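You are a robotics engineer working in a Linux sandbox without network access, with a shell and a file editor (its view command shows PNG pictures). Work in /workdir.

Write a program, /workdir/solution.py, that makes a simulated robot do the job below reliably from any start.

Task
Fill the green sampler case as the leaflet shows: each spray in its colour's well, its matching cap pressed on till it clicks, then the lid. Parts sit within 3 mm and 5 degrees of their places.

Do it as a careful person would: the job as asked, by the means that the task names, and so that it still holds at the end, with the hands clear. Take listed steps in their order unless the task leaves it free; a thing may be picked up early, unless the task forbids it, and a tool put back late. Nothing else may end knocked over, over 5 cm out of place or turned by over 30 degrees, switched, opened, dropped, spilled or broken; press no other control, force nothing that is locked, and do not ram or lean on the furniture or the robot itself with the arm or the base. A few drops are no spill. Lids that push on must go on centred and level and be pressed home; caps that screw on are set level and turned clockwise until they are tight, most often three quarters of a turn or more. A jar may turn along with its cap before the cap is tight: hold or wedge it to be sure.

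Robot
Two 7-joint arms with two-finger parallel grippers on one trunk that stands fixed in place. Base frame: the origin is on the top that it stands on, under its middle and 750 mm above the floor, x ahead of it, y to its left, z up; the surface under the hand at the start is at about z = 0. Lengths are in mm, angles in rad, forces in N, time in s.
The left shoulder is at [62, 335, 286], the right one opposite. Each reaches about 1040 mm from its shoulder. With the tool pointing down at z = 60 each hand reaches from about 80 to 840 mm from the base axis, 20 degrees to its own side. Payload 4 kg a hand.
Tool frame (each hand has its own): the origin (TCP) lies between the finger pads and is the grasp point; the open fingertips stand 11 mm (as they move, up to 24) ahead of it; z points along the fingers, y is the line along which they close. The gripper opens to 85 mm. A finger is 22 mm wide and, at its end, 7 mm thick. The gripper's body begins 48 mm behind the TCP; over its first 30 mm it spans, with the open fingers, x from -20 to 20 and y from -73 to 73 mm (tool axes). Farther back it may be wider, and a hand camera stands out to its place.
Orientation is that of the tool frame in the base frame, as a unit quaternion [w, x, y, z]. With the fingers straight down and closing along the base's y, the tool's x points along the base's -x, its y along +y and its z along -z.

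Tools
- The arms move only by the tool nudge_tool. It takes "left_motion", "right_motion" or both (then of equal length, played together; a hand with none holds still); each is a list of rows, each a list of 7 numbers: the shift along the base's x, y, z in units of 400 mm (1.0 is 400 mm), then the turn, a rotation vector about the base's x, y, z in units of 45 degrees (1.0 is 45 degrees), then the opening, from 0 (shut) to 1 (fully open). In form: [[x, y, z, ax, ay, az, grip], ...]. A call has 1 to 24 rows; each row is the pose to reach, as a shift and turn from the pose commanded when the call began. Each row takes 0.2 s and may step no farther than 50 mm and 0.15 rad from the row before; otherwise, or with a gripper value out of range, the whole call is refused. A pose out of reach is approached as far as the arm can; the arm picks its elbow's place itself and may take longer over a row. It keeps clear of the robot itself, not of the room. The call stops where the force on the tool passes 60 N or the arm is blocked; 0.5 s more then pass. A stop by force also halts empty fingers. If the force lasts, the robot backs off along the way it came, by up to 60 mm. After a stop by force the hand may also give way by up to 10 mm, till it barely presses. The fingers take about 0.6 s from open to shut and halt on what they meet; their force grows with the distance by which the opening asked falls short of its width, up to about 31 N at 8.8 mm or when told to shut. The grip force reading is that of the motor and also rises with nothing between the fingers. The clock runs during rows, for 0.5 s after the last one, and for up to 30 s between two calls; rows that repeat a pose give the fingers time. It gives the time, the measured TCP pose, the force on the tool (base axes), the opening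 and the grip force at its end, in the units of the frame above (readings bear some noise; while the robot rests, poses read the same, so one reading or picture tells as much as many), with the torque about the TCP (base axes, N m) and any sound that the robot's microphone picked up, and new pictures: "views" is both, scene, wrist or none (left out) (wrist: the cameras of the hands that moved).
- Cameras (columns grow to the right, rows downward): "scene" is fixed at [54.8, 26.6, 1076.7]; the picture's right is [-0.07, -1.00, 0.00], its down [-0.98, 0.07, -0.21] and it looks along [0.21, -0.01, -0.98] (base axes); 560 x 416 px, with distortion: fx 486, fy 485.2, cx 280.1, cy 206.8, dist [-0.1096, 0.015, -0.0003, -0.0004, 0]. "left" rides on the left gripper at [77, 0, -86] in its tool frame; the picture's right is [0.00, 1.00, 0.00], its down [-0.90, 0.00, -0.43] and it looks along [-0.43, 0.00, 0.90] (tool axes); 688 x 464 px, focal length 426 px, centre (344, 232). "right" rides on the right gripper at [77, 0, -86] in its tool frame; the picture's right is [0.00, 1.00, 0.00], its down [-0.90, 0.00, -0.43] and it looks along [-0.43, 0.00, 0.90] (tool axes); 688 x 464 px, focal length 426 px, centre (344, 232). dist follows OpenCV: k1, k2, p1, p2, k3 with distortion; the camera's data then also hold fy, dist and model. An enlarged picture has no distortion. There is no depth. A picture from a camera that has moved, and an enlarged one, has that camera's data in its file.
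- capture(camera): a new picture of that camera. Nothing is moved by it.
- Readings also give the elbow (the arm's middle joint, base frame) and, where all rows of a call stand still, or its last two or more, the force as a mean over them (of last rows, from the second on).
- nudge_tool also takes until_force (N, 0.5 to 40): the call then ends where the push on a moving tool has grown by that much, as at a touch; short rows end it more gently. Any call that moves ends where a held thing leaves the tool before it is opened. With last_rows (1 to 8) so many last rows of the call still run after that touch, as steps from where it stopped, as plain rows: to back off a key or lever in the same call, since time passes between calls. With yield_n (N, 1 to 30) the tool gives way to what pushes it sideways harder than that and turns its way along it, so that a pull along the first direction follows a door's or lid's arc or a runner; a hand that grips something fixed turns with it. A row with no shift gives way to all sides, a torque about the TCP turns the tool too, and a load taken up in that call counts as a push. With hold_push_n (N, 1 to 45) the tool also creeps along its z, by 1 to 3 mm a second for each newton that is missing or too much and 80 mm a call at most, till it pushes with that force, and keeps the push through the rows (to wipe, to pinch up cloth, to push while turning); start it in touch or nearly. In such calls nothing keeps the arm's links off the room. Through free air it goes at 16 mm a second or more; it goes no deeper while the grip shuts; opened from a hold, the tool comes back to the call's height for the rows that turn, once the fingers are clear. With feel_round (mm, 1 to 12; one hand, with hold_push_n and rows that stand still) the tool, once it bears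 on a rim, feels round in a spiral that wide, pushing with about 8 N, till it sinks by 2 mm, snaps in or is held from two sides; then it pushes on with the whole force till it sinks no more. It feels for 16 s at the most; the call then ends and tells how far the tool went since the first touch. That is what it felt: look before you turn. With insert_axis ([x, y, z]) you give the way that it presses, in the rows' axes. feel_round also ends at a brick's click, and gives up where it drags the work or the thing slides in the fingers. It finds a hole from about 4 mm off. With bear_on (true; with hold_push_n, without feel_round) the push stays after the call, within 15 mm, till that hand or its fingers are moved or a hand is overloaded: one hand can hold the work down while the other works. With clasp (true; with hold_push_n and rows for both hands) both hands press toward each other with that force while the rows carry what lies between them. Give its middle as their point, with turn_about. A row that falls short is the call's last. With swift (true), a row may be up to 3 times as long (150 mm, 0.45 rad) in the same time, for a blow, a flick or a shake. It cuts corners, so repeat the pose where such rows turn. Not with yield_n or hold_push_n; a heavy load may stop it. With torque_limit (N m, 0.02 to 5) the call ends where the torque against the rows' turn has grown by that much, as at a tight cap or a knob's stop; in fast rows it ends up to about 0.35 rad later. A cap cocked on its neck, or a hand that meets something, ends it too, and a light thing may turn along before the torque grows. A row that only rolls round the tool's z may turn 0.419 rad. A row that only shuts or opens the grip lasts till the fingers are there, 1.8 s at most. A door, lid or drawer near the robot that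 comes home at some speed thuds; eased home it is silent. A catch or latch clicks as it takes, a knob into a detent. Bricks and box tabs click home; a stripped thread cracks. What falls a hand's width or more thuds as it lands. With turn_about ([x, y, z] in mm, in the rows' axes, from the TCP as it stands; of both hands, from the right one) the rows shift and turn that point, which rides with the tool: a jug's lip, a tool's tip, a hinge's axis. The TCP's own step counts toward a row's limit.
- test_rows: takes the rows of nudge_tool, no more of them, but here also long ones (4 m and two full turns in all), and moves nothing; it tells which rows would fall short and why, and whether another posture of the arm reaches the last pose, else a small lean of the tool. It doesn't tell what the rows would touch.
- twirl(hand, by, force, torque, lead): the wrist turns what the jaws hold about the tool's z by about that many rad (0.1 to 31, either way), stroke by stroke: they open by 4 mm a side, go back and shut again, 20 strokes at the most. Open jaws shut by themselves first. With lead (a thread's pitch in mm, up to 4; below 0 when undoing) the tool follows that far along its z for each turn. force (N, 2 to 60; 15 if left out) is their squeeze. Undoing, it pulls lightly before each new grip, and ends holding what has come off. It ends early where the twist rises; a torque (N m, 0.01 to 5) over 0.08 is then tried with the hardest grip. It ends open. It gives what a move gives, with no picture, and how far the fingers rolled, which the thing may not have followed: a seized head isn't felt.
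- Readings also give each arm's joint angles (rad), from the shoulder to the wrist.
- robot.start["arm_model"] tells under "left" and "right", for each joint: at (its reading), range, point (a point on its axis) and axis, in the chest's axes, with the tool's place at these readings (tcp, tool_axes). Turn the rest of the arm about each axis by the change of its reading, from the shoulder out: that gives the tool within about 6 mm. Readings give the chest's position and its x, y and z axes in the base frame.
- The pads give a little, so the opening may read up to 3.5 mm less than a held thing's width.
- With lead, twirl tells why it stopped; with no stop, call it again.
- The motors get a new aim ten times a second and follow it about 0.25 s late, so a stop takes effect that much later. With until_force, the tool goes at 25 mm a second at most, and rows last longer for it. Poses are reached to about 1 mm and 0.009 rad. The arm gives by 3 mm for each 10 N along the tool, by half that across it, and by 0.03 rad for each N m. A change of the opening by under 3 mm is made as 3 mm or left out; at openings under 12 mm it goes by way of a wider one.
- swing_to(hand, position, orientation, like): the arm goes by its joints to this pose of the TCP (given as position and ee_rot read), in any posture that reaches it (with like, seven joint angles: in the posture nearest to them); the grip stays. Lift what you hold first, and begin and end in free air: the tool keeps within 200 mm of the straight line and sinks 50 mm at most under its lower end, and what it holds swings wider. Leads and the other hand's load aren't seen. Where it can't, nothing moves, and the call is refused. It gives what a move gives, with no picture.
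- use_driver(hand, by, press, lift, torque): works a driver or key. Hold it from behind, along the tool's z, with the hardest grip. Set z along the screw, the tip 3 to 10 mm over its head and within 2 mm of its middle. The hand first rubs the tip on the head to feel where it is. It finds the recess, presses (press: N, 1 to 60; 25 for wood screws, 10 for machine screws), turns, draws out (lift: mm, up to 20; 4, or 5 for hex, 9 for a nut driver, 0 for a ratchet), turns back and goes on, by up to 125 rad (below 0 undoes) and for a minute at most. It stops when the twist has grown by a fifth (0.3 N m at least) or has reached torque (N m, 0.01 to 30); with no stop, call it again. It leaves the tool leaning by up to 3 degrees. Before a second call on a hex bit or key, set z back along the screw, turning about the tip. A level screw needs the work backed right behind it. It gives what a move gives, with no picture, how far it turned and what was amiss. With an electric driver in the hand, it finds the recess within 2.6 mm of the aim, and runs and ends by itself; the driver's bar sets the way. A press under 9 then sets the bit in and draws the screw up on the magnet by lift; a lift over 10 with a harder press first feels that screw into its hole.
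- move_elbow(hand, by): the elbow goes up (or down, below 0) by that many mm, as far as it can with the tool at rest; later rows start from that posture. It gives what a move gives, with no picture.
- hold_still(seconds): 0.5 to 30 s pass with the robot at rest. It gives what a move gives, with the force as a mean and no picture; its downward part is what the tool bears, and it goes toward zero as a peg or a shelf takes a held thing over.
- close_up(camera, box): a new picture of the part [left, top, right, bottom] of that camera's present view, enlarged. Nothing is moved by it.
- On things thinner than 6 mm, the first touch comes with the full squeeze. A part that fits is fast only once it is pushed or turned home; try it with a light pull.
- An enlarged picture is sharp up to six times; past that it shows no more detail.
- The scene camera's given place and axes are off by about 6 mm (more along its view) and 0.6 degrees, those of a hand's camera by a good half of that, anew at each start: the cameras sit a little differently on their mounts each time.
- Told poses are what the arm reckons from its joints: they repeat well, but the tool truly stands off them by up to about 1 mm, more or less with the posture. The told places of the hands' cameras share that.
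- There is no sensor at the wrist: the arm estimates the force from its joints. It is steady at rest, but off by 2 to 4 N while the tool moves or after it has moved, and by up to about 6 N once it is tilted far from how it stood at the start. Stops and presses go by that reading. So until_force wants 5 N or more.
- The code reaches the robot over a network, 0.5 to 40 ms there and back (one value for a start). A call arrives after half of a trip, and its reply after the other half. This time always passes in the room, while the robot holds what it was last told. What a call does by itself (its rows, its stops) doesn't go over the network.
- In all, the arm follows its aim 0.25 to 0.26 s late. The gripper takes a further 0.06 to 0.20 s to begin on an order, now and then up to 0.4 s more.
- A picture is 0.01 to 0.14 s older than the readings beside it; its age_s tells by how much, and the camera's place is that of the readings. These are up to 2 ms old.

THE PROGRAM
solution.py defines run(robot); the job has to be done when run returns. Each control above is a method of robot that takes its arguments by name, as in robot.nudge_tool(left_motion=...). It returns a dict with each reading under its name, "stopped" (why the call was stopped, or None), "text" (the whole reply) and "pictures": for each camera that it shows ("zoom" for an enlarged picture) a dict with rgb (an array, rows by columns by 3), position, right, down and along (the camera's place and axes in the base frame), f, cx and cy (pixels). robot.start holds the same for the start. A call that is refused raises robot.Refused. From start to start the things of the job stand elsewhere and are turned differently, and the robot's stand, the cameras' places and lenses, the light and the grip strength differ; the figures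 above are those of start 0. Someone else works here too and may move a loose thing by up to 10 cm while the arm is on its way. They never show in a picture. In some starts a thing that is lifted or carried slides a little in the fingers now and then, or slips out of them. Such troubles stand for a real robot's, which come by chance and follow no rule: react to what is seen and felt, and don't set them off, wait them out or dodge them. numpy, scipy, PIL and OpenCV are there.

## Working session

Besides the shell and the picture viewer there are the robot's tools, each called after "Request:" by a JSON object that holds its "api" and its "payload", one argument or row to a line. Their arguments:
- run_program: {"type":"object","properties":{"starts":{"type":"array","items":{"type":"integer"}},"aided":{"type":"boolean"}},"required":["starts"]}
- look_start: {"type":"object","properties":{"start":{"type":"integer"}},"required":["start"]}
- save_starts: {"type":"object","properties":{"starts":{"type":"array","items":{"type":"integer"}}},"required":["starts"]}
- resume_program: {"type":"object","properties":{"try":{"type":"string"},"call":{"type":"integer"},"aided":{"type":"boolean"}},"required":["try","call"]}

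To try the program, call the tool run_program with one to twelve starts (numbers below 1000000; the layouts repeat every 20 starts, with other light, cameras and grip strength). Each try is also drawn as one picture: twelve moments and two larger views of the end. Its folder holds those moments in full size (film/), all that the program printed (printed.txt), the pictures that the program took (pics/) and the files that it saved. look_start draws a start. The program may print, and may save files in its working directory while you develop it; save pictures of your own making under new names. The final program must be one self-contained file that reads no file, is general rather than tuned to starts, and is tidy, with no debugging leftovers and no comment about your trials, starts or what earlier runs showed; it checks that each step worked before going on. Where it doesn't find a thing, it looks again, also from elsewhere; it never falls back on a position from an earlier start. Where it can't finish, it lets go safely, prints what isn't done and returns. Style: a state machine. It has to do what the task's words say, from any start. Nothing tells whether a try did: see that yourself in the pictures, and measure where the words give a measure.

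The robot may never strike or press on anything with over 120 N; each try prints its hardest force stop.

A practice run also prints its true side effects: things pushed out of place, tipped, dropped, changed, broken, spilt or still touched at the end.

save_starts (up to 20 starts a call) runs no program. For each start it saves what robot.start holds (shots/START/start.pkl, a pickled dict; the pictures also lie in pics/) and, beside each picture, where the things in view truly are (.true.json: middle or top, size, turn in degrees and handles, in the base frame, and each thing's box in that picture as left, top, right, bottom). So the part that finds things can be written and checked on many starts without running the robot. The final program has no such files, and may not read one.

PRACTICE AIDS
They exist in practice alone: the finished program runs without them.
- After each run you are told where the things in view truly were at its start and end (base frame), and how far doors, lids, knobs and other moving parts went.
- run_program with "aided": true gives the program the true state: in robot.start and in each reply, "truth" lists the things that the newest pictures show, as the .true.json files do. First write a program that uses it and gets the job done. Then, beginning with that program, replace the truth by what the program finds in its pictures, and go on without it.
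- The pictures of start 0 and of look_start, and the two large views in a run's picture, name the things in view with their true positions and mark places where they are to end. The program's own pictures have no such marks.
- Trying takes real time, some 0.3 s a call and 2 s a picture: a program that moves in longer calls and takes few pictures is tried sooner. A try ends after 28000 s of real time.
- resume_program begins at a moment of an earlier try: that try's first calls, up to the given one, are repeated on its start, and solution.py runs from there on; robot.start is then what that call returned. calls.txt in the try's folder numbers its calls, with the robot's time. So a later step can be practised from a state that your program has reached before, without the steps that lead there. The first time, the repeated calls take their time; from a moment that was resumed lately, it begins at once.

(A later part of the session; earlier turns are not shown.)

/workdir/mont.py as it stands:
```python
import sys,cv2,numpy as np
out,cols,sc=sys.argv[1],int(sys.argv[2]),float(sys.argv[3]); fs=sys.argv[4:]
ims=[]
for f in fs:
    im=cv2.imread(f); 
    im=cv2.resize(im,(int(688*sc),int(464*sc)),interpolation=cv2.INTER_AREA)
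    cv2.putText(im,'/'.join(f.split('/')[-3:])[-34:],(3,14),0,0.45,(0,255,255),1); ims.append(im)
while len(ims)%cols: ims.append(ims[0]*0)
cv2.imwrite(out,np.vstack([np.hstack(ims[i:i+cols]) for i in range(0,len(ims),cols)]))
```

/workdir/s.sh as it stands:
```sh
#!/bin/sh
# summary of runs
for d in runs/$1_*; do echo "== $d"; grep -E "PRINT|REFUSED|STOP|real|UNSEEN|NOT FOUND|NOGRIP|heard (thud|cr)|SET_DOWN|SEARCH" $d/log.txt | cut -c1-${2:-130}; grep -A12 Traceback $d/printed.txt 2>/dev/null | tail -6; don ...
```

Request:
{"api": "run_program", "payload": {
  "starts": [27,29,32,33,36,37,38,39,28,22,20,24],
  "aided": true
}}

```text
start 27: the program ran to its end; ended at 780 s after 403 calls; force stops 0; side effects: none; picture: runs/038_start27/film.png
truly, at the start (base frame, mm): sampler case middle [310.0, 35.0, 25.0], turned -163.0 degrees; foam insert middle [388.0, 332.0, 32.0], turned -3.0 degrees; sampler lid middle [388.0, -180.0, 44.0], turned -94.0 degrees; yellow sample spray middle [272.0, 219.0, 44.0], turned -94.0 degrees; pink sample spray middle [281.0, 362.0, 44.0], turned -94.0 degrees; purple sample spray middle [269.0, 171.0, 44.0], turned -94.0 degrees; blue sample spray middle [278.0, 314.0, 44.0], turned -94.0 degrees; orange sample spray middle [275.0, 267.0, 44.0], turned -94.0 degrees; yellow spray cap middle [218.0, 173.0, 18.0], turned -147.0 degrees; pink spray cap middle [225.0, -316.0, 9.0], turned -115.0 degrees; purple spray cap middle [283.0, -257.0, 18.0], turned -179.0 degrees; blue spray cap middle [208.0, -244.0, 18.0], turned 169.0 degrees; orange spray cap middle [191.0, -56.0, 18.0], turned 85.0 degrees; sampler leaflet middle [608.0, 46.0, 133.0], turned -88.0 degrees; sampler kit board middle [320.0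, 59.0, 11.0], turned -94.0 degrees
truly, at the end (base frame, mm): sampler case middle [317.0, 40.0, 25.0], turned -163.0 degrees; foam insert middle [317.0, 41.0, 35.0], turned 17.0 degrees; sampler lid middle [317.0, 41.0, 76.0], turned 17.0 degrees; yellow sample spray middle [256.0, 22.0, 67.0], turned 123.0 degrees; pink sample spray middle [287.0, 32.0, 67.0], turned -96.0 degrees; purple sample spray middle [317.0, 42.0, 67.0], turned 3.0 degrees; blue sample spray middle [348.0, 50.0, 67.0], turned -88.0 degrees; orange sample spray middle [380.0, 59.0, 67.0], turned -56.0 degrees; yellow spray cap middle [256.0, 22.0, 95.0], turned -119.0 degrees; pink spray cap middle [287.0, 32.0, 95.0], turned 17.0 degrees; purple spray cap middle [317.0, 42.0, 95.0], turned 60.0 degrees; blue spray cap middle [348.0, 50.0, 95.0], turned -48.0 degrees; orange spray cap middle [380.0, 59.0, 95.0], turned 32.0 degrees

start 29: the program ran to its end; ended at 987 s after 534 calls; force stops 0; side effects: none; picture: runs/038_start29/film.png
truly, at the start (base frame, mm): sampler case middle [349.0, 71.0, 25.0], turned 17.0 degrees; foam insert middle [417.0, 360.0, 32.0], turned -165.0 degrees; sampler lid middle [441.0, -132.0, 44.0], turned -93.0 degrees; yellow sample spray middle [273.0, 206.0, 44.0], turned -90.0 degrees; pink sample spray middle [273.0, 350.0, 44.0], turned -90.0 degrees; purple sample spray middle [273.0, 158.0, 44.0], turned -90.0 degrees; blue sample spray middle [273.0, 302.0, 44.0], turned -90.0 degrees; orange sample spray middle [273.0, 254.0, 44.0], turned -90.0 degrees; yellow spray cap middle [345.0, -107.0, 17.0], turned 20.0 degrees; pink spray cap middle [177.0, -250.0, 9.0], turned 145.0 degrees; purple spray cap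 middle [329.0, -285.0, 18.0], turned 88.0 degrees; blue spray cap middle [207.0, -317.0, 9.0], turned -98.0 degrees; orange spray cap middle [205.0, -169.0, 17.0], turned -40.0 degrees; sampler leaflet middle [599.0, 81.0, 133.0], turned -95.0 degrees; sampler kit board middle [331.0, 50.0, 11.0], turned -90.0 degrees
truly, at the end (base frame, mm): sampler case middle [358.0, 74.0, 25.0], turned 17.0 degrees; foam insert middle [358.0, 75.0, 35.0], turned 17.0 degrees; sampler lid middle [358.0, 75.0, 76.0], turned 17.0 degrees; yellow sample spray middle [297.0, 56.0, 67.0], turned -132.0 degrees; pink sample spray middle [327.0, 66.0, 67.0], turned -88.0 degrees; purple sample spray middle [359.0, 75.0, 67.0], turned 18.0 degrees; blue sample spray middle [389.0, 85.0, 67.0], turned -86.0 degrees; orange sample spray middle [420.0, 93.0, 67.0], turned -53.0 degrees; yellow spray cap middle [297.0, 56.0, 95.0], turned -40.0 degrees; pink spray cap middle [327.0, 66.0, 95.0], turned -76.0 degrees; purple spray cap middle [359.0, 75.0, 95.0], turned 43.0 degrees; blue spray cap middle [389.0, 85.0, 95.0], turned -83.0 degrees; orange spray cap middle [420.0, 93.0, 95.0], turned 32.0 degrees

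start 32: the program ran to its end; ended at 1094 s after 574 calls; force stops 0; side effects: none; picture: runs/038_start32/film.png
truly, at the start (base frame, mm): sampler case middle [363.0, 16.0, 25.0], turned -96.0 degrees; foam insert middle [405.0, 352.0, 32.0], turned -14.0 degrees; sampler lid middle [404.0, -193.0, 44.0], turned -91.0 degrees; yellow sample spray middle [272.0, 201.0, 44.0], turned -91.0 degrees; pink sample spray middle [275.0, 345.0, 44.0], turned -91.0 degrees; purple sample spray middle [271.0, 153.0, 44.0], turned -91.0 degrees; blue sample spray middle [274.0, 297.0, 44.0], turned -91.0 degrees; orange sample spray middle [273.0, 249.0, 44.0], turned -91.0 degrees; yellow spray cap middle [305.0, 159.0, 18.0], turned 91.0 degrees; pink spray cap middle [242.0, -333.0, 9.0], turned 46.0 degrees; purple spray cap middle [334.0, -281.0, 18.0], turned 64.0 degrees; blue spray cap middle [476.0, -281.0, 9.0], turned -51.0 degrees; orange spray cap middle [170.0, -265.0, 8.0], turned 139.0 degrees; sampler leaflet middle [626.0, 88.0, 133.0], turned -92.0 degrees; sampler kit board middle [326.0, 44.0, 11.0], turned -91.0 degrees
truly, at the end (base frame, mm): sampler case middle [361.0, 13.0, 25.0], turned -96.0 degrees; foam insert middle [360.0, 13.0, 35.0], turned -96.0 degrees; sampler lid middle [360.0, 13.0, 76.0], turned 84.0 degrees; yellow sample spray middle [367.0, 76.0, 67.0], turned 0.0 degrees; pink sample spray middle [364.0, 45.0, 67.0], turned 158.0 degrees; purple sample spray middle [361.0, 13.0, 67.0], turned 169.0 degrees; blue sample spray middle [358.0, -19.0, 67.0], turned 162.0 degrees; orange sample spray middle [354.0, -51.0, 67.0], turned -165.0 degrees; yellow spray cap middle [367.0, 76.0, 95.0],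 turned 89.0 degrees; pink spray cap middle [364.0, 45.0, 95.0], turned -111.0 degrees; purple spray cap middle [361.0, 13.0, 95.0], turned -130.0 degrees; blue spray cap middle [358.0, -19.0, 95.0], turned 99.0 degrees; orange spray cap middle [354.0, -51.0, 95.0], turned -1.0 degrees

start 33: the program ran to its end; ended at 916 s after 480 calls; force stops 0; side effects: none; picture: runs/038_start33/film.png
truly, at the start (base frame, mm): sampler case middle [368.0, 20.0, 25.0], turned 177.0 degrees; foam insert middle [397.0, 360.0, 32.0], turned -116.0 degrees; sampler lid middle [415.0, -188.0, 44.0], turned -88.0 degrees; yellow sample spray middle [262.0, 199.0, 44.0], turned -88.0 degrees; pink sample spray middle [257.0, 343.0, 44.0], turned -88.0 degrees; purple sample spray middle [264.0, 151.0, 44.0], turned -88.0 degrees; blue sample spray middle [259.0, 295.0, 44.0], turned -88.0 degrees; orange sample spray middle [261.0, 247.0, 44.0], turned -88.0 degrees; yellow spray cap middle [324.0, -246.0, 18.0], turned -54.0 degrees; pink spray cap middle [278.0, -309.0, 9.0], turned -13.0 degrees; purple spray cap middle [224.0, 173.0, 18.0], turned -60.0 degrees; blue spray cap middle [345.0, -150.0, 18.0], turned -131.0 degrees; orange spray cap middle [223.0, -240.0, 18.0], turned 12.0 degrees; sampler leaflet middle [600.0, 107.0, 133.0], turned -93.0 degrees; sampler kit board middle [325.0, 45.0, 11.0], turned -88.0 degrees
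truly, at the end (base frame, mm): sampler case middle [374.0, 16.0, 25.0], turned 177.0 degrees; foam insert middle [373.0, 15.0, 35.0], turned -3.0 degrees; sampler lid middle [373.0, 16.0, 76.0], turned 177.0 degrees; yellow sample spray middle [309.0, 19.0, 67.0], turned -142.0 degrees; pink sample spray middle [341.0, 16.0, 67.0], turned -135.0 degrees; purple sample spray middle [373.0, 15.0, 67.0], turned 0.0 degrees; blue sample spray middle [405.0, 14.0, 67.0], turned -91.0 degrees; orange sample spray middle [437.0, 11.0, 67.0], turned -118.0 degrees; yellow spray cap middle [309.0, 19.0, 95.0], turned 162.0 degrees; pink spray cap middle [341.0, 16.0, 95.0], turned -119.0 degrees; purple spray cap middle [373.0, 15.0, 95.0], turned 62.0 degrees; blue spray cap middle [405.0, 14.0, 95.0], turned 155.0 degrees; orange spray cap middle [437.0, 11.0, 95.0], turned 42.0 degrees

start 36: the program ran to its end; ended at 987 s after 496 calls; force stops 0; side effects: none; picture: runs/038_start36/film.png
truly, at the start (base frame, mm): sampler case middle [262.0, -9.0, 25.0], turned -15.0 degrees; foam insert middle [417.0, 302.0, 32.0], turned 93.0 degrees; sampler lid middle [414.0, -153.0, 44.0], turned 81.0 degrees; yellow sample spray middle [259.0, 202.0, 44.0], turned -91.0 degrees; pink sample spray middle [261.0, 346.0, 44.0], turned -91.0 degrees; purple sample spray middle [258.0, 154.0, 44.0], turned -91.0 degrees; blue sample spray middle [260.0, 298.0, 44.0], turned -91.0 degrees; orange sample spray middle [260.0, 250.0, 44.0], turned -91.0 degrees; yellow spray cap middle [334.0, 206.0, 18.0], turned -160.0 degrees; pink spray cap middle [301.0, -269.0, 18.0], turned 156.0 degrees; purple spray cap middle [287.0, -90.0, 18.0], turned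 148.0 degrees; blue spray cap middle [228.0, -308.0, 9.0], turned 101.0 degrees; orange spray cap middle [359.0, -317.0, 9.0], turned -59.0 degrees; sampler leaflet middle [585.0, 76.0, 133.0], turned -86.0 degrees; sampler kit board middle [314.0, 45.0, 11.0], turned -91.0 degrees
truly, at the end (base frame, mm): sampler case middle [255.0, -7.0, 25.0], turned -15.0 degrees; foam insert middle [254.0, -8.0, 35.0], turned 165.0 degrees; sampler lid middle [254.0, -8.0, 76.0], turned -15.0 degrees; yellow sample spray middle [315.0, -24.0, 67.0], turned -111.0 degrees; pink sample spray middle [284.0, -16.0, 67.0], turned 54.0 degrees; purple sample spray middle [254.0, -8.0, 67.0], turned 162.0 degrees; blue sample spray middle [223.0, 0.0, 67.0], turned -49.0 degrees; orange sample spray middle [192.0, 9.0, 67.0], turned -99.0 degrees; yellow spray cap middle [315.0, -24.0, 95.0], turned 11.0 degrees; pink spray cap middle [284.0, -16.0, 95.0], turned 50.0 degrees; purple spray cap middle [254.0, -8.0, 95.0], turned -179.0 degrees; blue spray cap middle [223.0, 0.0, 95.0], turned 94.0 degrees; orange spray cap middle [192.0, 9.0, 95.0], turned 67.0 degrees

start 37: the program ran to its end; ended at 865 s after 463 calls; force stops 0; side effects: none; picture: runs/038_start37/film.png
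truly, at the start (base frame, mm): sampler case middle [286.0, 78.0, 25.0], turned -24.0 degrees; foam insert middle [457.0, 355.0, 32.0], turned -141.0 degrees; sampler lid middle [480.0, -220.0, 43.0], turned -14.0 degrees; yellow sample spray middle [273.0, 206.0, 44.0], turned -90.0 degrees; pink sample spray middle [273.0, 350.0, 44.0], turned -90.0 degrees; purple sample spray middle [273.0, 158.0, 44.0], turned -90.0 degrees; blue sample spray middle [273.0, 302.0, 44.0], turned -90.0 degrees; orange sample spray middle [273.0, 254.0, 44.0], turned -90.0 degrees; yellow spray cap middle [363.0, -107.0, 18.0], turned 107.0 degrees; pink spray cap middle [447.0, -346.0, 9.0], turned -27.0 degrees; purple spray cap middle [204.0, 192.0, 18.0], turned -148.0 degrees; orange spray cap middle [325.0, -207.0, 18.0], turned -72.0 degrees; sampler leaflet middle [594.0, 53.0, 133.0], turned -88.0 degrees; sampler kit board middle [331.0, 50.0, 11.0], turned -90.0 degrees
truly, at the end (base frame, mm): sampler case middle [275.0, 79.0, 25.0], turned -23.0 degrees; foam insert middle [274.0, 79.0, 35.0], turned 157.0 degrees; sampler lid middle [274.0, 80.0, 76.0], turned 157.0 degrees; yellow sample spray middle [333.0, 54.0, 67.0], turned -158.0 degrees; pink sample spray middle [303.0, 67.0, 67.0], turned 96.0 degrees; purple sample spray middle [273.0, 79.0, 67.0], turned -128.0 degrees; blue sample spray middle [245.0, 92.0, 67.0], turned 81.0 degrees; orange sample spray middle [214.0, 104.0, 67.0], turned -106.0 degrees; yellow spray cap middle [333.0, 54.0, 95.0], turned -42.0 degrees; pink spray cap middle [303.0, 67.0, 95.0], turned -129.0 degrees; purple spray cap middle [273.0, 79.0, 95.0], turned -109.0 degrees; blue spray cap middle [245.0, 92.0, 95.0],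 turned -168.0 degrees; orange spray cap middle [214.0, 104.0, 95.0], turned -109.0 degrees

start 38: the program ran to its end; ended at 793 s after 416 calls; force stops 0; side effects: none; picture: runs/038_start38/film.png
truly, at the start (base frame, mm): sampler case middle [370.0, 17.0, 25.0], turned -171.0 degrees; foam insert middle [407.0, 343.0, 32.0], turned -165.0 degrees; sampler lid middle [491.0, -215.0, 42.0], turned 177.0 degrees; yellow sample spray middle [273.0, 206.0, 44.0], turned -90.0 degrees; pink sample spray middle [273.0, 350.0, 44.0], turned -90.0 degrees; purple sample spray middle [273.0, 158.0, 44.0], turned -90.0 degrees; blue sample spray middle [273.0, 302.0, 44.0], turned -90.0 degrees; orange sample spray middle [273.0, 254.0, 44.0], turned -90.0 degrees; yellow spray cap middle [289.0, -279.0, 18.0], turned 50.0 degrees; pink spray cap middle [327.0, -313.0, 9.0], turned 131.0 degrees; purple spray cap middle [229.0, -222.0, 18.0], turned 86.0 degrees; blue spray cap middle [181.0, -89.0, 9.0], turned -75.0 degrees; orange spray cap middle [228.0, -120.0, 18.0], turned 116.0 degrees; sampler leaflet middle [621.0, 64.0, 133.0], turned -87.0 degrees; sampler kit board middle [331.0, 50.0, 11.0], turned -90.0 degrees
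truly, at the end (base frame, mm): sampler case middle [378.0, 12.0, 25.0], turned -170.0 degrees; foam insert middle [377.0, 12.0, 35.0], turned 10.0 degrees; sampler lid middle [377.0, 12.0, 76.0], turned -170.0 degrees; yellow sample spray middle [314.0, 0.0, 67.0], turned -111.0 degrees; pink sample spray middle [346.0, 6.0, 67.0], turned -104.0 degrees; purple sample spray middle [378.0, 11.0, 67.0], turned -1.0 degrees; blue sample spray middle [409.0, 16.0, 67.0], turned -96.0 degrees; orange sample spray middle [441.0, 23.0, 67.0], turned -64.0 degrees; yellow spray cap middle [314.0, 0.0, 95.0], turned -134.0 degrees; pink spray cap middle [346.0, 6.0, 95.0], turned 9.0 degrees; purple spray cap middle [378.0, 11.0, 95.0], turned 29.0 degrees; blue spray cap middle [409.0, 16.0, 95.0], turned 29.0 degrees; orange spray cap middle [441.0, 22.0, 95.0], turned -25.0 degrees

start 39: the program ran to its end; ended at 679 s after 374 calls; force stops 0; side effects: none; picture: runs/038_start39/film.png
truly, at the start (base frame, mm): sampler case middle [318.0, 13.0, 25.0], turned -89.0 degrees; foam insert middle [366.0, 270.0, 32.0], turned 62.0 degrees; sampler lid middle [397.0, -221.0, 44.0], turned -89.0 degrees; yellow sample spray middle [250.0, 168.0, 44.0], turned -89.0 degrees; pink sample spray middle [248.0, 312.0, 44.0], turned -89.0 degrees; purple sample spray middle [251.0, 120.0, 44.0], turned -89.0 degrees; blue sample spray middle [248.0, 264.0, 44.0], turned -89.0 degrees; orange sample spray middle [249.0, 216.0, 44.0], turned -89.0 degrees; yellow spray cap middle [200.0, -252.0, 18.0], turned -1.0 degrees; pink spray cap middle [335.0, -110.0, 18.0], turned 71.0 degrees; purple spray cap middle [199.0, -202.0, 18.0], turned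 57.0 degrees; blue spray cap middle [315.0, -220.0, 18.0], turned 63.0 degrees; orange spray cap middle [311.0, -355.0, 9.0], turned -132.0 degrees; sampler leaflet middle [623.0, -68.0, 133.0], turned -91.0 degrees; sampler kit board middle [310.0, 13.0, 11.0], turned -89.0 degrees
truly, at the end (base frame, mm): sampler case middle [316.0, 18.0, 25.0], turned -89.0 degrees; foam insert middle [315.0, 19.0, 35.0], turned 91.0 degrees; sampler lid middle [315.0, 19.0, 76.0], turned 91.0 degrees; yellow sample spray middle [317.0, -45.0, 67.0], turned -169.0 degrees; pink sample spray middle [316.0, -12.0, 67.0], turned 60.0 degrees; purple sample spray middle [315.0, 20.0, 67.0], turned 172.0 degrees; blue sample spray middle [315.0, 52.0, 67.0], turned -110.0 degrees; orange sample spray middle [314.0, 83.0, 67.0], turned 178.0 degrees; yellow spray cap middle [317.0, -45.0, 95.0], turned -134.0 degrees; pink spray cap middle [316.0, -12.0, 95.0], turned 76.0 degrees; purple spray cap middle [315.0, 20.0, 95.0], turned 76.0 degrees; blue spray cap middle [315.0, 52.0, 95.0], turned 57.0 degrees; orange spray cap middle [314.0, 83.0, 95.0], turned -111.0 degrees

start 28: the program ran to its end; ended at 596 s after 309 calls; force stops 0; side effects: none; picture: runs/038_start28/film.png
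truly, at the start (base frame, mm): sampler case middle [318.0, -37.0, 25.0], turned 77.0 degrees; foam insert middle [322.0, 292.0, 32.0], turned 142.0 degrees; sampler lid middle [361.0, -236.0, 44.0], turned -90.0 degrees; yellow sample spray middle [220.0, 155.0, 44.0], turned -90.0 degrees; pink sample spray middle [219.0, 299.0, 44.0], turned -90.0 degrees; purple sample spray middle [220.0, 107.0, 44.0], turned -90.0 degrees; blue sample spray middle [219.0, 251.0, 44.0], turned -90.0 degrees; orange sample spray middle [220.0, 203.0, 44.0], turned -90.0 degrees; yellow spray cap middle [300.0, 136.0, 18.0], turned -162.0 degrees; pink spray cap middle [273.0, -279.0, 18.0], turned -12.0 degrees; purple spray cap middle [125.0, -289.0, 11.0], turned -156.0 degrees; blue spray cap middle [182.0, -270.0, 18.0], turned 58.0 degrees; orange spray cap middle [198.0, -149.0, 18.0], turned 165.0 degrees; sampler leaflet middle [559.0, -61.0, 133.0], turned -84.0 degrees; sampler kit board middle [278.0, -1.0, 11.0], turned -90.0 degrees
truly, at the end (base frame, mm): sampler case middle [319.0, -36.0, 25.0], turned 77.0 degrees; foam insert middle [318.0, -36.0, 35.0], turned -103.0 degrees; sampler lid middle [361.0, -236.0, 44.0], turned -90.0 degrees; yellow sample spray middle [333.0, 26.0, 67.0], turned -46.0 degrees; pink sample spray middle [325.0, -5.0, 67.0], turned 44.0 degrees; purple sample spray middle [317.0, -35.0, 67.0], turned 122.0 degrees; blue sample spray middle [310.0, -66.0, 67.0], turned -118.0 degrees; orange sample spray middle [303.0, -98.0, 67.0], turned 146.0 degrees; yellow spray cap middle [333.0, 26.0, 95.0], turned 52.0 degrees; pink spray cap middle [361.0, 116.0, 18.0], turned -30.0 degrees; purple spray cap middle [125.0, -289.0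, 11.0], turned -156.0 degrees; blue spray cap middle [180.0, -269.0, 18.0], turned 149.0 degrees; orange spray cap middle [199.0, -147.0, 18.0], turned 76.0 degrees; sampler kit board middle [278.0, -1.0, 11.0], turned -90.0 degrees; sampler leaflet middle [559.0, -61.0, 133.0], turned -84.0 degrees

start 22: the program ran to its end; ended at 825 s after 413 calls; force stops 0; side effects: none; picture: runs/038_start22/film.png
truly, at the start (base frame, mm): sampler case middle [365.0, 25.0, 25.0], turned 28.0 degrees; foam insert middle [486.0, 332.0, 30.0], turned 23.0 degrees; sampler lid middle [381.0, -199.0, 44.0], turned 95.0 degrees; yellow sample spray middle [275.0, 199.0, 44.0], turned -90.0 degrees; pink sample spray middle [276.0, 343.0, 44.0], turned -90.0 degrees; purple sample spray middle [275.0, 151.0, 44.0], turned -90.0 degrees; yellow spray cap middle [290.0, -250.0, 18.0], turned -98.0 degrees; pink spray cap middle [362.0, -72.0, 18.0], turned 134.0 degrees; purple spray cap middle [187.0, -185.0, 9.0], turned -159.0 degrees; blue spray cap middle [228.0, -136.0, 18.0], turned -94.0 degrees; orange spray cap middle [262.0, -310.0, 9.0], turned -158.0 degrees; sampler leaflet middle [606.0, 20.0, 133.0], turned -88.0 degrees; sampler kit board middle [333.0, 43.0, 11.0], turned -90.0 degrees
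truly, at the end (base frame, mm): sampler case middle [368.0, 26.0, 25.0], turned 28.0 degrees; foam insert middle [369.0, 26.0, 35.0], turned 28.0 degrees; sampler lid middle [381.0, -199.0, 44.0], turned 95.0 degrees; yellow sample spray middle [313.0, -5.0, 67.0], turned -47.0 degrees; pink sample spray middle [341.0, 10.0, 67.0], turned -77.0 degrees; purple sample spray middle [370.0, 26.0, 67.0], turned 37.0 degrees; blue sample spray middle [397.0, 42.0, 67.0], turned -80.0 degrees; yellow spray cap middle [313.0, -5.0, 95.0], turned -147.0 degrees; pink spray cap middle [341.0, 10.0, 95.0], turned 12.0 degrees; purple spray cap middle [370.0, 26.0, 95.0], turned 43.0 degrees; blue spray cap middle [359.0, 159.0, 17.0], turned 120.0 degrees; orange spray cap middle [262.0, -310.0, 9.0], turned -158.0 degrees

start 20: the program ran to its end; ended at 977 s after 499 calls; force stops 0; side effects: none; picture: runs/038_start20/film.png
truly, at the start (base frame, mm): sampler case middle [284.0, 73.0, 25.0], turned -162.0 degrees; foam insert middle [469.0, 359.0, 32.0], turned -129.0 degrees; sampler lid middle [417.0, -188.0, 44.0], turned -90.0 degrees; yellow sample spray middle [275.0, 202.0, 44.0], turned -90.0 degrees; pink sample spray middle [274.0, 346.0, 44.0], turned -90.0 degrees; purple sample spray middle [275.0, 154.0, 44.0], turned -90.0 degrees; blue sample spray middle [274.0, 298.0, 44.0], turned -90.0 degrees; orange sample spray middle [275.0, 250.0, 44.0], turned -90.0 degrees; yellow spray cap middle [361.0, -80.0, 18.0], turned -169.0 degrees; pink spray cap middle [226.0, -283.0, 18.0], turned 167.0 degrees; purple spray cap middle [175.0, -137.0, 8.0], turned -166.0 degrees; blue spray cap middle [364.0, -289.0, 18.0],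 turned -174.0 degrees; orange spray cap middle [177.0, -55.0, 9.0], turned 172.0 degrees; sampler leaflet middle [622.0, 0.0, 133.0], turned -87.0 degrees; sampler kit board middle [333.0, 46.0, 11.0], turned -90.0 degrees
truly, at the end (base frame, mm): sampler case middle [276.0, 74.0, 25.0], turned -162.0 degrees; foam insert middle [276.0, 75.0, 35.0], turned -162.0 degrees; sampler lid middle [277.0, 75.0, 76.0], turned 18.0 degrees; yellow sample spray middle [337.0, 94.0, 67.0], turned -172.0 degrees; pink sample spray middle [307.0, 84.0, 67.0], turned 105.0 degrees; purple sample spray middle [277.0, 74.0, 67.0], turned -144.0 degrees; blue sample spray middle [246.0, 65.0, 67.0], turned 118.0 degrees; orange sample spray middle [215.0, 55.0, 67.0], turned 152.0 degrees; yellow spray cap middle [337.0, 94.0, 95.0], turned -6.0 degrees; pink spray cap middle [307.0, 84.0, 95.0], turned 179.0 degrees; purple spray cap middle [277.0, 74.0, 95.0], turned -7.0 degrees; blue spray cap middle [246.0, 65.0, 95.0], turned 134.0 degrees; orange spray cap middle [215.0, 55.0, 95.0], turned -104.0 degrees

start 24: the program ran to its end; ended at 729 s after 320 calls; force stops 0; side effects: none; picture: runs/038_start24/film.png
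truly, at the start (base frame, mm): sampler case middle [280.0, 39.0, 25.0], turned -44.0 degrees; foam insert middle [388.0, 359.0, 32.0], turned -102.0 degrees; sampler lid middle [388.0, -180.0, 44.0], turned -91.0 degrees; yellow sample spray middle [258.0, 214.0, 44.0], turned -91.0 degrees; pink sample spray middle [262.0, 358.0, 44.0], turned -91.0 degrees; purple sample spray middle [257.0, 166.0, 44.0], turned -91.0 degrees; blue sample spray middle [260.0, 310.0, 44.0], turned -91.0 degrees; orange sample spray middle [259.0, 262.0, 44.0], turned -91.0 degrees; yellow spray cap middle [196.0, -208.0, 18.0], turned 175.0 degrees; pink spray cap middle [185.0, -264.0, 18.0], turned -62.0 degrees; purple spray cap middle [303.0, -75.0, 18.0], turned -6.0 degrees; blue spray cap middle [292.0, -269.0, 18.0], turned -25.0 degrees; orange spray cap middle [243.0, -309.0, 9.0], turned -8.0 degrees; sampler leaflet middle [608.0, 41.0, 133.0], turned -95.0 degrees; sampler kit board middle [311.0, 57.0, 11.0], turned -91.0 degrees
truly, at the end (base frame, mm): sampler case middle [276.0, 43.0, 25.0], turned -44.0 degrees; foam insert middle [276.0, 43.0, 35.0], turned 136.0 degrees; sampler lid middle [388.0, -180.0, 44.0], turned -91.0 degrees; yellow sample spray middle [322.0, -1.0, 67.0], turned -6.0 degrees; pink sample spray middle [298.0, 21.0, 67.0], turned 76.0 degrees; purple sample spray middle [276.0, 44.0, 67.0], turned 128.0 degrees; blue sample spray middle [253.0, 66.0, 67.0], turned -138.0 degrees; orange sample spray middle [230.0, 88.0, 67.0], turned -22.0 degrees; yellow spray cap middle [322.0, -1.0, 95.0], turned -29.0 degrees; pink spray cap middle [183.0, -265.0, 18.0], turned -152.0 degrees; purple spray cap middle [303.0, -77.0, 18.0],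 turned -96.0 degrees; blue spray cap middle [291.0, -271.0, 18.0], turned -115.0 degrees; orange spray cap middle [243.0, -309.0, 9.0], turned -8.0 degrees
```

```bash
cd /workdir && sed -i 's/|SET_DOWN|SEARCH//; s/PRINT|REFUSED|STOP|real/PRINT|STOP/' s.sh && ./s.sh 038 150
```

```text
== runs/038_start20
316   UNSEEN yellow cap 0.10 0.29 [ 1.8 -2.5  0.  -0.   0.  -0.2] err [ 1.8 -7.   2.8] k043
316 PRINT Trouble: the yellow cap is not where it was.
351   UNSEEN yellow cap 0.15 0.46 [ 4.8  0.2  0.  -0.  -0.   0.1] err [4.7 3.5 2.5] k046
351 PRINT Trouble: the yellow cap is not where it was.
388   UNSEEN yellow cap 0.19 0.48 [ 2.   1.4 -0.  -0.  -0.   0.1] err [1.6 4.9 2.6] k049
388 PRINT Trouble: the yellow cap is not where it was.
411   UNSEEN yellow cap 0.16 0.44 [ 1.8  1.8  0.  -0.  -0.  -0. ] err [0.9 4.5 2.5] k052
411 PRINT Trouble: the yellow cap is not where it was.
432   UNSEEN yellow cap 0.11 0.36 [-1.1 -3.   0.  -0.  -0.  -0.1] err [-1.1 -7.6  2.8] k055
432 PRINT Trouble: the yellow cap is not where it was.
505   UNSEEN pink cap 0.06 0.03 [ 4.6 -3.6 -0.  -0.   0.   6.7] err [-86.9 -23.   -1.2] k066
505 PRINT Trouble: the pink cap is not where it was.
788   UNSEEN orange cap 0.35 0.62 [-0.5  0.2  0.  -0.   0.  -0.1] err [ 1.6 -0.4  2.1] k100
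788 PRINT Trouble: the orange cap is not where it was.
805   UNSEEN orange cap 0.35 0.61 [-0.3  0.3  0.  -0.   0.  -0. ] err [ 1.5 -0.3  1.9] k104
805 PRINT Trouble: the orange cap is not where it was.
822   UNSEEN orange cap 0.28 0.52 [-2.2  0.3 -0.1 -0.   0.  -0. ] err [-0.5 -0.1  1.5] k108
822 PRINT Trouble: the orange cap is not where it was.
830 PRINT Trouble: the open end of the orange cap is in doubt.
891 PRINT Trouble: the orange cap did not go home.
906 PRINT Trouble: the orange cap did not go home.
977 PRINT The sampler case is filled and closed.
== runs/038_start22
317   UNSEEN yellow cap 0.24 0.46 [ 0.8  0.  -0.  -0.  -0.  -0. ] err [1.7 3.4 2.9] k043
317 PRINT Trouble: the yellow cap is not where it was.
329   UNSEEN yellow cap 0.29 0.66 [ 0.2 -0.1  0.   0.  -0.  -0.1] err [1.5 3.3 3. ] k046
329 PRINT Trouble: the yellow cap is not where it was.
437   UNSEEN pink cap 0.18 0.41 [-0.1 -0.6  0.   0.   0.   0. ] err [ 2.3 -1.2  2.3] k062
437 PRINT Trouble: the pink cap is not where it was.
665 PRINT Trouble: the open end of the blue cap is in doubt.
670 PRINT Trouble: the open end of the blue cap is in doubt.
676 PRINT Trouble: the open end of the blue cap is in doubt.
681 PRINT Trouble: the open end of the blue cap is in doubt.
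687 PRINT Trouble: the open end of the blue cap is in doubt.
728 PRINT Trouble: the left arm finds no free way.
743 PRINT Trouble: the left arm finds no free way.
757 PRINT Trouble: the left arm finds no free way.
771 PRINT Trouble: the left arm finds no free way.
825 PRINT Not in place: blue cap, orange cap, lid.
== runs/038_start24
42   NOT FOUND blue spray 0.63
42   NOT FOUND orange spray 0.63
450   UNSEEN pink cap 0.30 0.33 [-0.9  2.  -0.   0.   0.  -0.3] err [ 2.3 -2.9 -8.4] k057
450 PRINT Trouble: the pink cap is not where it was.
499 PRINT Trouble: the hand met something on its way to the pink cap.
534 PRINT Trouble: the hand met something on its way to the pink cap.
558   UNSEEN pink cap 0.27 0.42 [-0.8  1.5  0.  -0.  -0.  -0.1] err [ 2.4 -1.7 -9.4] k066
558 PRINT Trouble: the pink cap is not where it was.
592   UNSEEN pink cap 0.31 0.48 [-0.4  2.2 -0.  -0.  -0.   0.2] err [ 1.6 -2.  -9.4] k069
592 PRINT Trouble: the pink cap is not where it was.
626   UNSEEN pink cap 0.28 0.43 [-0.7  1.9  0.  -0.  -0.  -0. ] err [ 2.5 -1.8 -9.4] k072
626 PRINT Trouble: the pink cap is not where it was.
660   UNSEEN pink cap 0.25 0.55 [-0.2  3.6  0.1  0.   0.  -0.4] err [ 1.6 -0.6 -9.3] k075
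660 PRINT Trouble: the pink cap is not where it was.
677   UNSEEN pink cap 0.26 0.45 [ 1.  -5.1  0.   0.   0.  -4.2] err [ 0.5 -0.6 -9.5] k077
677 PRINT Trouble: the pink cap is not where it was.
712   UNSEEN pink cap 0.49 0.74 [ 3.  -3.3  0.1  0.   0.   2.6] err [ 0.1 -3.7 -9.5] k080
712 PRINT Trouble: the pink cap is not where it was.
729 PRINT Not in place: pink cap, purple cap, blue cap, orange cap, lid.
== runs/038_start27
433   UNSEEN purple cap 0.16 0.13 [-0.2 -2.3 -0.  -0.  -0.  -4.3] err [-46.  -55.2  -1.3] k059
433 PRINT Trouble: the purple cap is not where it was.
626 PRINT Trouble: the left arm finds no free way.
780 PRINT The sampler case is filled and closed.
== runs/038_start28
104 PRINT Trouble: the insert stuck on its way home.
122 PRINT Trouble: the insert stuck on its way home.
164   UNSEEN yellow spray 0.69 0.87 [ 0.1 -0.2 -0.2 -0.6 -0.2  0.1] err [-0.7 -0.7 -0.7] k016
164 PRINT Trouble: the yellow spray is not where it was.
465   UNSEEN pink cap 0.02 -0.01 [ 0.5  2.  -0.  -0.  -0.  -1.5] err [ 96.8 -38.5  -1. ] k063
465 PRINT Trouble: the pink cap is not where it was.
487 PRINT Trouble: the open end of the pink cap is in doubt.
576 PRINT Trouble: the left arm finds no free way.
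577 PRINT Trouble: the left arm finds no free way.
579 PRINT Trouble: the left arm finds no free way.
581 PRINT Trouble: the left arm finds no free way.
583 PRINT Trouble: the left arm finds no free way.
584 PRINT Trouble: the left arm finds no free way.
596 PRINT Not in place: pink cap, purple cap, blue cap, orange cap, lid.
== runs/038_start29
330 heard thud
330 STOP stopped (right hand): the held thing left the tool; the commanded pose is now the measured one
330 PRINT Trouble: the right arm's swing stopped short (stopped (right hand): the held thing left the tool; the commanded pose is now the measured one
401 STOP stopped in row 5 (left hand): the held thing left the tool; the commanded pose is now the measured one
401 PRINT Trouble: the left arm could not rise (stopped in row 5 (left hand): the held thing left the tool; the commanded pose is now the measured one
510 PRINT Trouble: the pink cap did not go home.
521 PRINT Trouble: the pink cap did not go home.
533 PRINT Trouble: the pink cap did not go home.
554 PRINT Trouble: the pink cap did not go home.
757 PRINT Trouble: the open end of the blue cap is in doubt.
763 PRINT Trouble: the open end of the blue cap is in doubt.
987 PRINT The sampler case is filled and closed.
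== runs/038_start32
474 heard thud
474 STOP stopped (left hand): the held thing left the tool; the commanded pose is now the measured one
474 PRINT Trouble: the left arm's swing stopped short (stopped (left hand): the held thing left the tool; the commanded pose is now the measured one).
622   UNSEEN purple cap 0.17 0.35 [ 0.7 -0.3 -0.  -0.   0.  -0.3] err [ 4.3 -0.8  1.4] k073
622 PRINT Trouble: the purple cap is not where it was.
704 heard thud
704 STOP stopped in row 9 (left hand): the held thing left the tool; the commanded pose is now the measured one
704 PRINT Trouble: the left arm stopped short (stopped in row 9 (left hand): the held thing left the tool; the commanded pose is now the measured one)
717 PRINT Trouble: the open end of the purple cap is in doubt.
819   UNSEEN blue cap 0.20 0.30 [-2.5  1.7  0.   0.  -0.  -0.4] err [0.3 3.9 1.5] k095
819 PRINT Trouble: the blue cap is not where it was.
1094 PRINT The sampler case is filled and closed.
== runs/038_start33
472   UNSEEN purple cap 0.33 0.61 [ 0.9  1.8  0.1 -0.   0.  -0.4] err [ 2.8 -0.9  1.5] k064
472 PRINT Trouble: the purple cap is not where it was.
610   UNSEEN blue cap 0.00 -0.03 [-0.1  0.1 -0.   0.  -0.  -0. ] err [-33.3 -95.   -0.3] k081
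610 PRINT Trouble: the blue cap is not where it was.
729   UNSEEN orange cap 0.19 0.42 [ 0.8 -3.  -0.  -0.   0.  -0.2] err [ 4.5 -2.1  1.7] k097
729 PRINT Trouble: the orange cap is not where it was.
916 PRINT The sampler case is filled and closed.
== runs/038_start36
716   UNSEEN orange cap 0.14 0.31 [ 1.4 -0.7 -0.  -0.   0.   3.4] err [-11.6   6.3  -0.5] k088
716 PRINT Trouble: the orange cap is not where it was.
803 PRINT Trouble: the orange cap did not go home.
848 PRINT Trouble: the orange cap did not go home.
864   UNSEEN orange spray 0.00 -0.00 [0. 0. 0. 0. 0. 0.] err [-2.8 -0.2 -0.7] k103 k104
864 PRINT Trouble: the orange spray is not where it was.
865   NOGRIP 0.30 67 [0. 0. 0. 0. 0. 0.] 16.40 err [-18.1 -27.5 -77.4] k105
865 PRINT Trouble: the orange cap sits badly in the fingers.
892   UNSEEN orange cap 0.00 -0.03 [ 0.2 -0.2  0.   0.   0.   0.6] err [ -2.8 -85.2  -2.5] k108
892 PRINT Trouble: the orange cap is not where it was.
987 PRINT The sampler case is filled and closed.
== runs/038_start37
584   UNSEEN blue cap 0.63 0.57 [-0.  -0.3  0.2  0.   0.3  0.1] err [ 0.  -0.  -1.4] k078
584 PRINT Trouble: the blue cap is not where it was.
599   UNSEEN blue cap 0.28 0.38 [ 2.5  1.4  0.  -0.  -0.   0.1] err [4.1 1.5 1.4] k082
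599 PRINT Trouble: the blue cap is not where it was.
610   UNSEEN blue cap 0.32 0.51 [-1.2 -1.6  0.   0.  -0.  -0.1] err [ 1.1 -1.6  1.7] k085
610 PRINT Trouble: the blue cap is not where it was.
620   UNSEEN blue cap 0.20 0.22 [-1.8 -1.5  0.  -0.  -0.   0.2] err [-0.2 -1.5  1.2] k088
620 PRINT Trouble: the blue cap is not where it was.
631   UNSEEN blue cap 0.24 0.49 [ 0.8  0.1  0.  -0.  -0.   0.2] err [2.5 0.1 1.6] k091
631 PRINT Trouble: the blue cap is not where it was.
805   UNSEEN lid 0.53 0.94 [15.8 -2.3  1.7  1.7 -2.8 -3.6] err [-56.8  18.5   1.6] k114
805 PRINT Trouble: the lid is not where it was.
865 PRINT The sampler case is filled and closed.
== runs/038_start38
390 PRINT Trouble: the yellow cap did not go home.
793 PRINT The sampler case is filled and closed.
== runs/038_start39
679 PRINT The sampler case is filled and closed.
```

```bash
cd /workdir && L(){ awk -v a=$2 -v b=$3 '$1>=a && $1<=b' runs/038_start$1/log.txt | cut -c1-${4:-140}; echo; }; L 24 405 540; L 28 60 165; L 29 480 580; L 36 780 900
```

```text
408 heard snap
408   felt 20 h -0.83
409   seat True [ 0.   0.7 -0.3  0.4  0.1 -0.3] [ 1.7  1.2 10. ]
412 VERIFY yellow cap #217
412   see yellow cap 0.98 1.44 [ 0.5 -0.3  0.4 -0.3 -0.  45.7] err [ 0.5 -0.4 -0.8] k055
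412 INSPECT pink cap #218
428   see pink cap 0.50 0.78 [-0.  0.  0.  0.  0. -0.] err [ 3.2 -5.  -8.5] k056
428   bore 0.28 [-0.5  0.9  0. ]
428 PICK pink cap #224
428   plan left lean 52 2.28  cpu 1
450   UNSEEN pink cap 0.30 0.33 [-0.9  2.  -0.   0.   0.  -0.3] err [ 2.3 -2.9 -8.4] k057
450 PRINT Trouble: the pink cap is not where it was.
450 RECOVER pink cap #228
452 SEARCH pink cap #230
452   seek pink cap True 1.33 [ 183.9 -264.4    8.6] err [ 0.9  0.6 -8.4] k058
452 INSPECT pink cap #231
472   see pink cap 0.50 0.83 [-0.  0.  0.  0.  0. -0.] err [ 3.1 -3.5 -8.4] k059
472   bore 0.00 [-0.5  0.9  0. ]
472 PICK pink cap #235
472   plan left lean 52 2.27  cpu 1
493   see pink cap 0.61 1.34 [-1.8  3.3  0.1 -0.  -0.  -1.9] err [ 1.2 -0.2 -8.3] k060
499 PRINT Trouble: the hand met something on its way to the pink cap.
499 RECOVER pink cap #241
502 SEARCH pink cap #243
502   seek pink cap True 1.42 [ 184.4 -264.6    8.6] err [ 1.4  0.4 -9.4] k061
502 INSPECT pink cap #244
522   see pink cap 0.50 0.83 [-0.   0.   0.1  0.   0.  -0. ] err [ 3.  -3.3 -9.4] k062
522   bore 0.00 [-0.5  0.9  0. ]
522 PICK pink cap #248
522   plan left lean 90 1.06 rest [360.  120.   17.5] [0.9 0.5 0. ] cpu 4
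528   see pink cap 0.50 1.00 [-0.7  1.   0.   0.   0.  -0.1] err [ 2.3 -2.2 -9.3] k063
534 PRINT Trouble: the hand met something on its way to the pink cap.
534 RECOVER pink cap #252
537 SEARCH pink cap #254
537   seek pink cap True 1.01 [ 186.2 -266.9    8.5] err [ 3.2 -1.9 -9.5] k064
537 INSPECT pink cap #255
540   see pink cap 0.50 0.83 [-0.  -1.3  0.   0.   0.  -0.1] err [ 3.2 -3.2 -9.4] k065
540   bore 0.00 [-0.5  0.9  0. ]
540 PICK pink cap #257
540   plan left lean 90 0.86 rest [360.  120.   17.5] [0.5 0.9 0. ] cpu 2

79   see insert 1.00 1.41 [-0.1 -0.5  0.9 -0.5  0.5  0.1] err [-0.7  0.1 -1.1] k000
83   see insert 1.00 1.39 [ 0.   0.1  0.2 -0.1  0.   0. ] err [-0.7  0.2 -0.9] k001
88   grip 1.00 237 [ 0.  -0.  -0.2  0.   0.6 -0. ] 28.00 err [ 0.6  0.8 -1.1] k002
88 PLACE insert #30
91   see case 1.00 1.47 [ 1.7  0.4 -4.4 -0.   0.1  0.1] err [ 1.8  0.1 -4.8] k003
97   grip 0.98 237 [ 0. -0.  0.  0. -0.  0.] 28.00 err [ 0.8  0.1 -1. ] k004
104   felt 9 h 3.89
104   seat True [ 3.1  0.1  3.9 -0.  -0.   0.1] [0.4 1.  0.8]
104   grip 0.96 237 [-0.   0.  -0.1 -0.1 -0.   0. ] 28.00 err [ 0.4  0.2 -0.8] k005
104 PRINT Trouble: the insert stuck on its way home.
104 RECOVER insert #38
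106   grip 0.97 237 [ 0. -0.  0. -0.  0. -0.] 28.00 err [ 0.5  0.7 -1.1] k006
106 PLACE insert #40
109   see case 1.00 1.52 [ 0.7  3.  -0.1  0.   0.   0.2] err [ 1.5  0.1 -4.9] k007
114   grip 0.96 237 [-0.  0.  0. -0. -0.  0.] 28.00 err [ 0.5  1.1 -0.7] k008
122   felt 9 h 3.92
122   seat True [ 2.4 -0.3  3.9 -0.   0.2 -0. ] [ 0.6  1.4 -0.2]
122   grip 0.95 237 [ 0. -0. -0. -0.  0. -0.] 28.00 err [ 0.3  0.4 -0.9] k009
122 PRINT Trouble: the insert stuck on its way home.
122 RECOVER insert #48
124   grip 0.97 237 [ 0.  0. -0. -0.  0. -0.] 28.00 err [ 0.3  0.4 -0.9] k010
124 PLACE insert #50
131   see case 1.00 1.37 [-1.   2.6  3.  -0.   0.   0.1] err [-0.5  0.7 -1.9] k011
136   grip 1.00 237 [-0.  0.  0. -0. -0. -0.] 28.00 err [ 0.6  0.9 -1.2] k012
144   felt 9 h 1.02
144   seat True [ 3.4  0.3  1.   0.1 -0.2 -0.2] [0.9 1.5 0.8]
144   grip 0.99 237 [ 0.   0.  -0.1 -0.   0.2  0. ] 28.00 err [ 0.9  0.6 -0.8] k013
147 VERIFY insert #61
147   see insert 1.00 1.41 [-0.4 -0.5 -0.4 -0.   0.2  0.1] err [ 0.5  0.1 -1.2] k014
147 PICK yellow spray #62
147   plan right lean 0 1.08  cpu 2
160   see yellow spray 0.74 1.10 [-0.4  0.   0.  -0.  -0.1 -0. ] err [-0.8 -0.5 -0.5] k015
164   UNSEEN yellow spray 0.69 0.87 [ 0.1 -0.2 -0.2 -0.6 -0.2  0.1] err [-0.7 -0.7 -0.7] k016
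164 PRINT Trouble: the yellow spray is not where it was.
164 RECOVER yellow spray #68

482   see pink cap 1.00 1.69 [-0.7  0.2  0.1  0.1  0.1 -0.1] err [ 0.4 -0.2 -0.5] k067
488   see pink cap 0.92 1.51 [ 0.1  0.1 -0.3 -0.  -0.  -0.1] err [ 0.6 -0.  -0.9] k068
495   grip 0.95 64 [ 1.3  0.   0.5  0.2  0.6 -0.4] 16.60 err [0.1 0.4 0.7] k069
495 PLACE pink cap #269
501   see pink spray 0.95 0.97 [ 0.3 -0.3  0.5 -0.8  2.7 -0. ] err [0.6 0.5 0. ] k070
504   grip 1.00 63 [-0.  -0.  -0.   0.  -0.2 -0. ] 16.60 err [-0.4  0.3 -1. ] k071
510   seat False [-4.   0.6 16.2 -0.1 -9.7 -0.3] [ 0.5 -1.9  2.7]
510 PRINT Trouble: the pink cap did not go home.
510 RECOVER pink cap #279
511   grip 1.00 63 [ 0.1  0.  -0.1 -0.  -0.1  0.1] 16.60 err [-0.2 -0.1 -0.4] k072
511 PLACE pink cap #281
513   see pink spray 0.97 0.99 [-0.   0.2  0.4 -0.1  0.7 -0. ] err [0.6 0.7 0.5] k073
516   grip 1.00 65 [-0.   0.   0.1 -0.   0.   0. ] 16.60 err [ 0.3  0.6 -0.6] k074
521   seat False [ -3.9   0.3  16.3  -0.1 -10.   -0. ] [-2.1 -1.1  1.6]
521 PRINT Trouble: the pink cap did not go home.
521 RECOVER pink cap #290
522   grip 1.00 64 [ 0.1  0.  -0.1 -0.  -0.1  0. ] 16.60 err [ 0.6 -0.3 -0.8] k075
522 PLACE pink cap #292
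525   see pink spray 0.97 0.99 [-0.1 -0.2 -0.  -0.1 -0.1  0. ] err [ 0.5 -0.5  0.5] k076
528   grip 1.00 64 [-0.1 -0.   0.1 -0.   0.1  0. ] 16.60 err [ 0.2 -0.1 -0.7] k077
533   seat False [-3.4  0.6 15.9 -0.1 -9.6  0.1] [ 0.2 -0.4  1.8]
533 PRINT Trouble: the pink cap did not go home.
533 RECOVER pink cap #301
534   grip 1.00 64 [ 0.   0.  -0.1 -0.  -0.1  0.1] 16.60 err [ 0.4  0.3 -0.9] k078
534 PLACE pink cap #303
544   see pink spray 0.93 1.52 [ 0.4  0.4 -1.8  1.5 -4.8  0. ] err [ 0.9 -0.2 -1.3] k079 k080
548   grip 1.00 64 [-0.1  0.   0.2 -0.   0.2  0.1] 16.60 err [-0.6 -0.1 -1.2] k081
554   seat False [ 0.5 -0.5  4.9 -0.1  0.3  0. ] [0.  0.1 4.2]
554 PRINT Trouble: the pink cap did not go home.
554 RECOVER pink cap #313
556 SET_DOWN pink cap #314
570   see pink cap 1.00 1.75 [ 1.8  0.3  0.2 -0.  -0.1  0. ] err [-0.2  0.3 -0.3] k082
570 INSPECT pink cap #320

798   felt 28 h -16.82
802   felt 36 h -17.12
803   seat False [ -2.6  -4.3 -16.6  -1.4   1.8  -0.4] [-1.4  1.1 14.5]
803 PRINT Trouble: the orange cap did not go home.
803 RECOVER orange cap #402
805   grip 0.77 44 [12.6  0.  17.   0.   7.2 -0.7] 16.40 err [ -7.4  -1.4 -50.2] k098
805 PLACE orange cap #404
818   see orange spray 1.00 0.85 [ 0.7 -1.2  0.3 -0.1 -0.4  0. ] err [-1.8 -0.2 -0.7] k099 k100
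821   grip 0.84 44 [13.3  0.1  6.7  0.   1.7 -0.3] 16.40 err [-13.4  -1.7 -64.9] k101
848   felt 36 h -34.77
848   seat False [ -9.2  -3.4 -34.8  -1.    3.6  -0.5] [-1.6 -0.1  7.9]
848 PRINT Trouble: the orange cap did not go home.
848 RECOVER orange cap #422
850   grip 0.68 44 [15.3 -0.1 10.7 -0.   9.9 -0.4] 16.40 err [-24.   -3.6 -80.9] k102
850 PLACE orange cap #424
864   UNSEEN orange spray 0.00 -0.00 [0. 0. 0. 0. 0. 0.] err [-2.8 -0.2 -0.7] k103 k104
864 PRINT Trouble: the orange spray is not where it was.
864 RECOVER orange cap #428
865   NOGRIP 0.30 67 [0. 0. 0. 0. 0. 0.] 16.40 err [-18.1 -27.5 -77.4] k105
865 PRINT Trouble: the orange cap sits badly in the fingers.
865 RECOVER orange cap #430
874 SEARCH orange cap #431
874   seek insert False 0.00 [256.4  -4.9  35.1] err [-1.6  1.1  0.1] k106
878   seek insert True 0.90 [256.3  -5.1  33.3] err [-1.7  0.9 -1.7] k107
878 SET_DOWN orange cap #434
892   UNSEEN orange cap 0.00 -0.03 [ 0.2 -0.2  0.   0.   0.   0.6] err [ -2.8 -85.2  -2.5] k108
892 PRINT Trouble: the orange cap is not where it was.
892 RECOVER orange cap #440
894 SEARCH orange cap #442
894   seek orange cap True 1.24 [402.6 124.7  19.9] err [-0.4 -0.3 -0.1] k109
894 INSPECT orange cap #443
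897   see orange cap 1.00 1.41 [ 0.   0.  -0.1  0.   0.   0.1] err [-0.5 -0.2 -0.4] k110
897   bore 0.00 [ 0. -0.  1.]
897 PICK orange cap #445
897   plan right lean 25 2.33  cpu 1
```

```bash
cd /workdir && cat > L.sh <<'E'
#!/bin/sh
awk -v a=$3 -v b=$4 '$1>=a && $1<=b' runs/$1_start$2/log.txt | cut -c1-${5:-140}; echo
E
chmod +x L.sh; ./L.sh 038 36 700 800; python3 mont.py my/m.png 4 0.56 runs/038_start36/k09[2-9]*.jpg runs/038_start36/k10[0-5]*.jpg runs/038_start28/k003*.jpg runs/038_start29/k070*.jpg
```

```text
706   grip 1.00 49 [ 0.7  0.  -1.   0.2  0.2 -0.1] 22.00 err [-0.6  0.2 -1. ] k087
716   UNSEEN orange cap 0.14 0.31 [ 1.4 -0.7 -0.  -0.   0.   3.4] err [-11.6   6.3  -0.5] k088
716 PRINT Trouble: the orange cap is not where it was.
716 RECOVER orange cap #363
718 SEARCH orange cap #365
718   seek orange cap False 0.00 [320.   80.   17.5] err [-13.    7.   -0.5] k089
732   seek orange cap True 1.35 [332.6  73.6  17.5] err [-0.4  0.6 -0.5] k090
732 INSPECT orange cap #372
737   see orange cap 0.53 0.93 [ 0.2  0.  -0.1 -0.1 -0.1  0. ] err [0.6 3.1 1.6] k091
737   bore 0.02 [-0.  0.  1.]
737 PICK orange cap #374
737   plan left lean 35 1.60  cpu 1
742   see orange cap 0.39 0.88 [-0.7 -0.8  0.   0.   0.  -0.2] err [-0.4  1.9  1.3] k092
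748   see orange cap 0.34 0.76 [-0.8  0.4  0.   0.  -0.   0.1] err [-1.2  2.3  1.3] k093
755   grip 0.82 38 [12.7  0.1 -2.2 -0.  20.7  0.1] 16.80 err [ 8.3 11.3 -4.1] k094
755 PLACE orange cap #385
770   see orange spray 0.96 1.48 [-0.4 -1.3 -0.5 -0.9  2.2 -0. ] err [-1.5  0.  -0.9] k095 k096
773   grip 0.98 44 [11.9 -0.1 16.4 -0.1  4.3  0.2] 16.80 err [  4.3   0.6 -27.2] k097
798   felt 28 h -16.82
```

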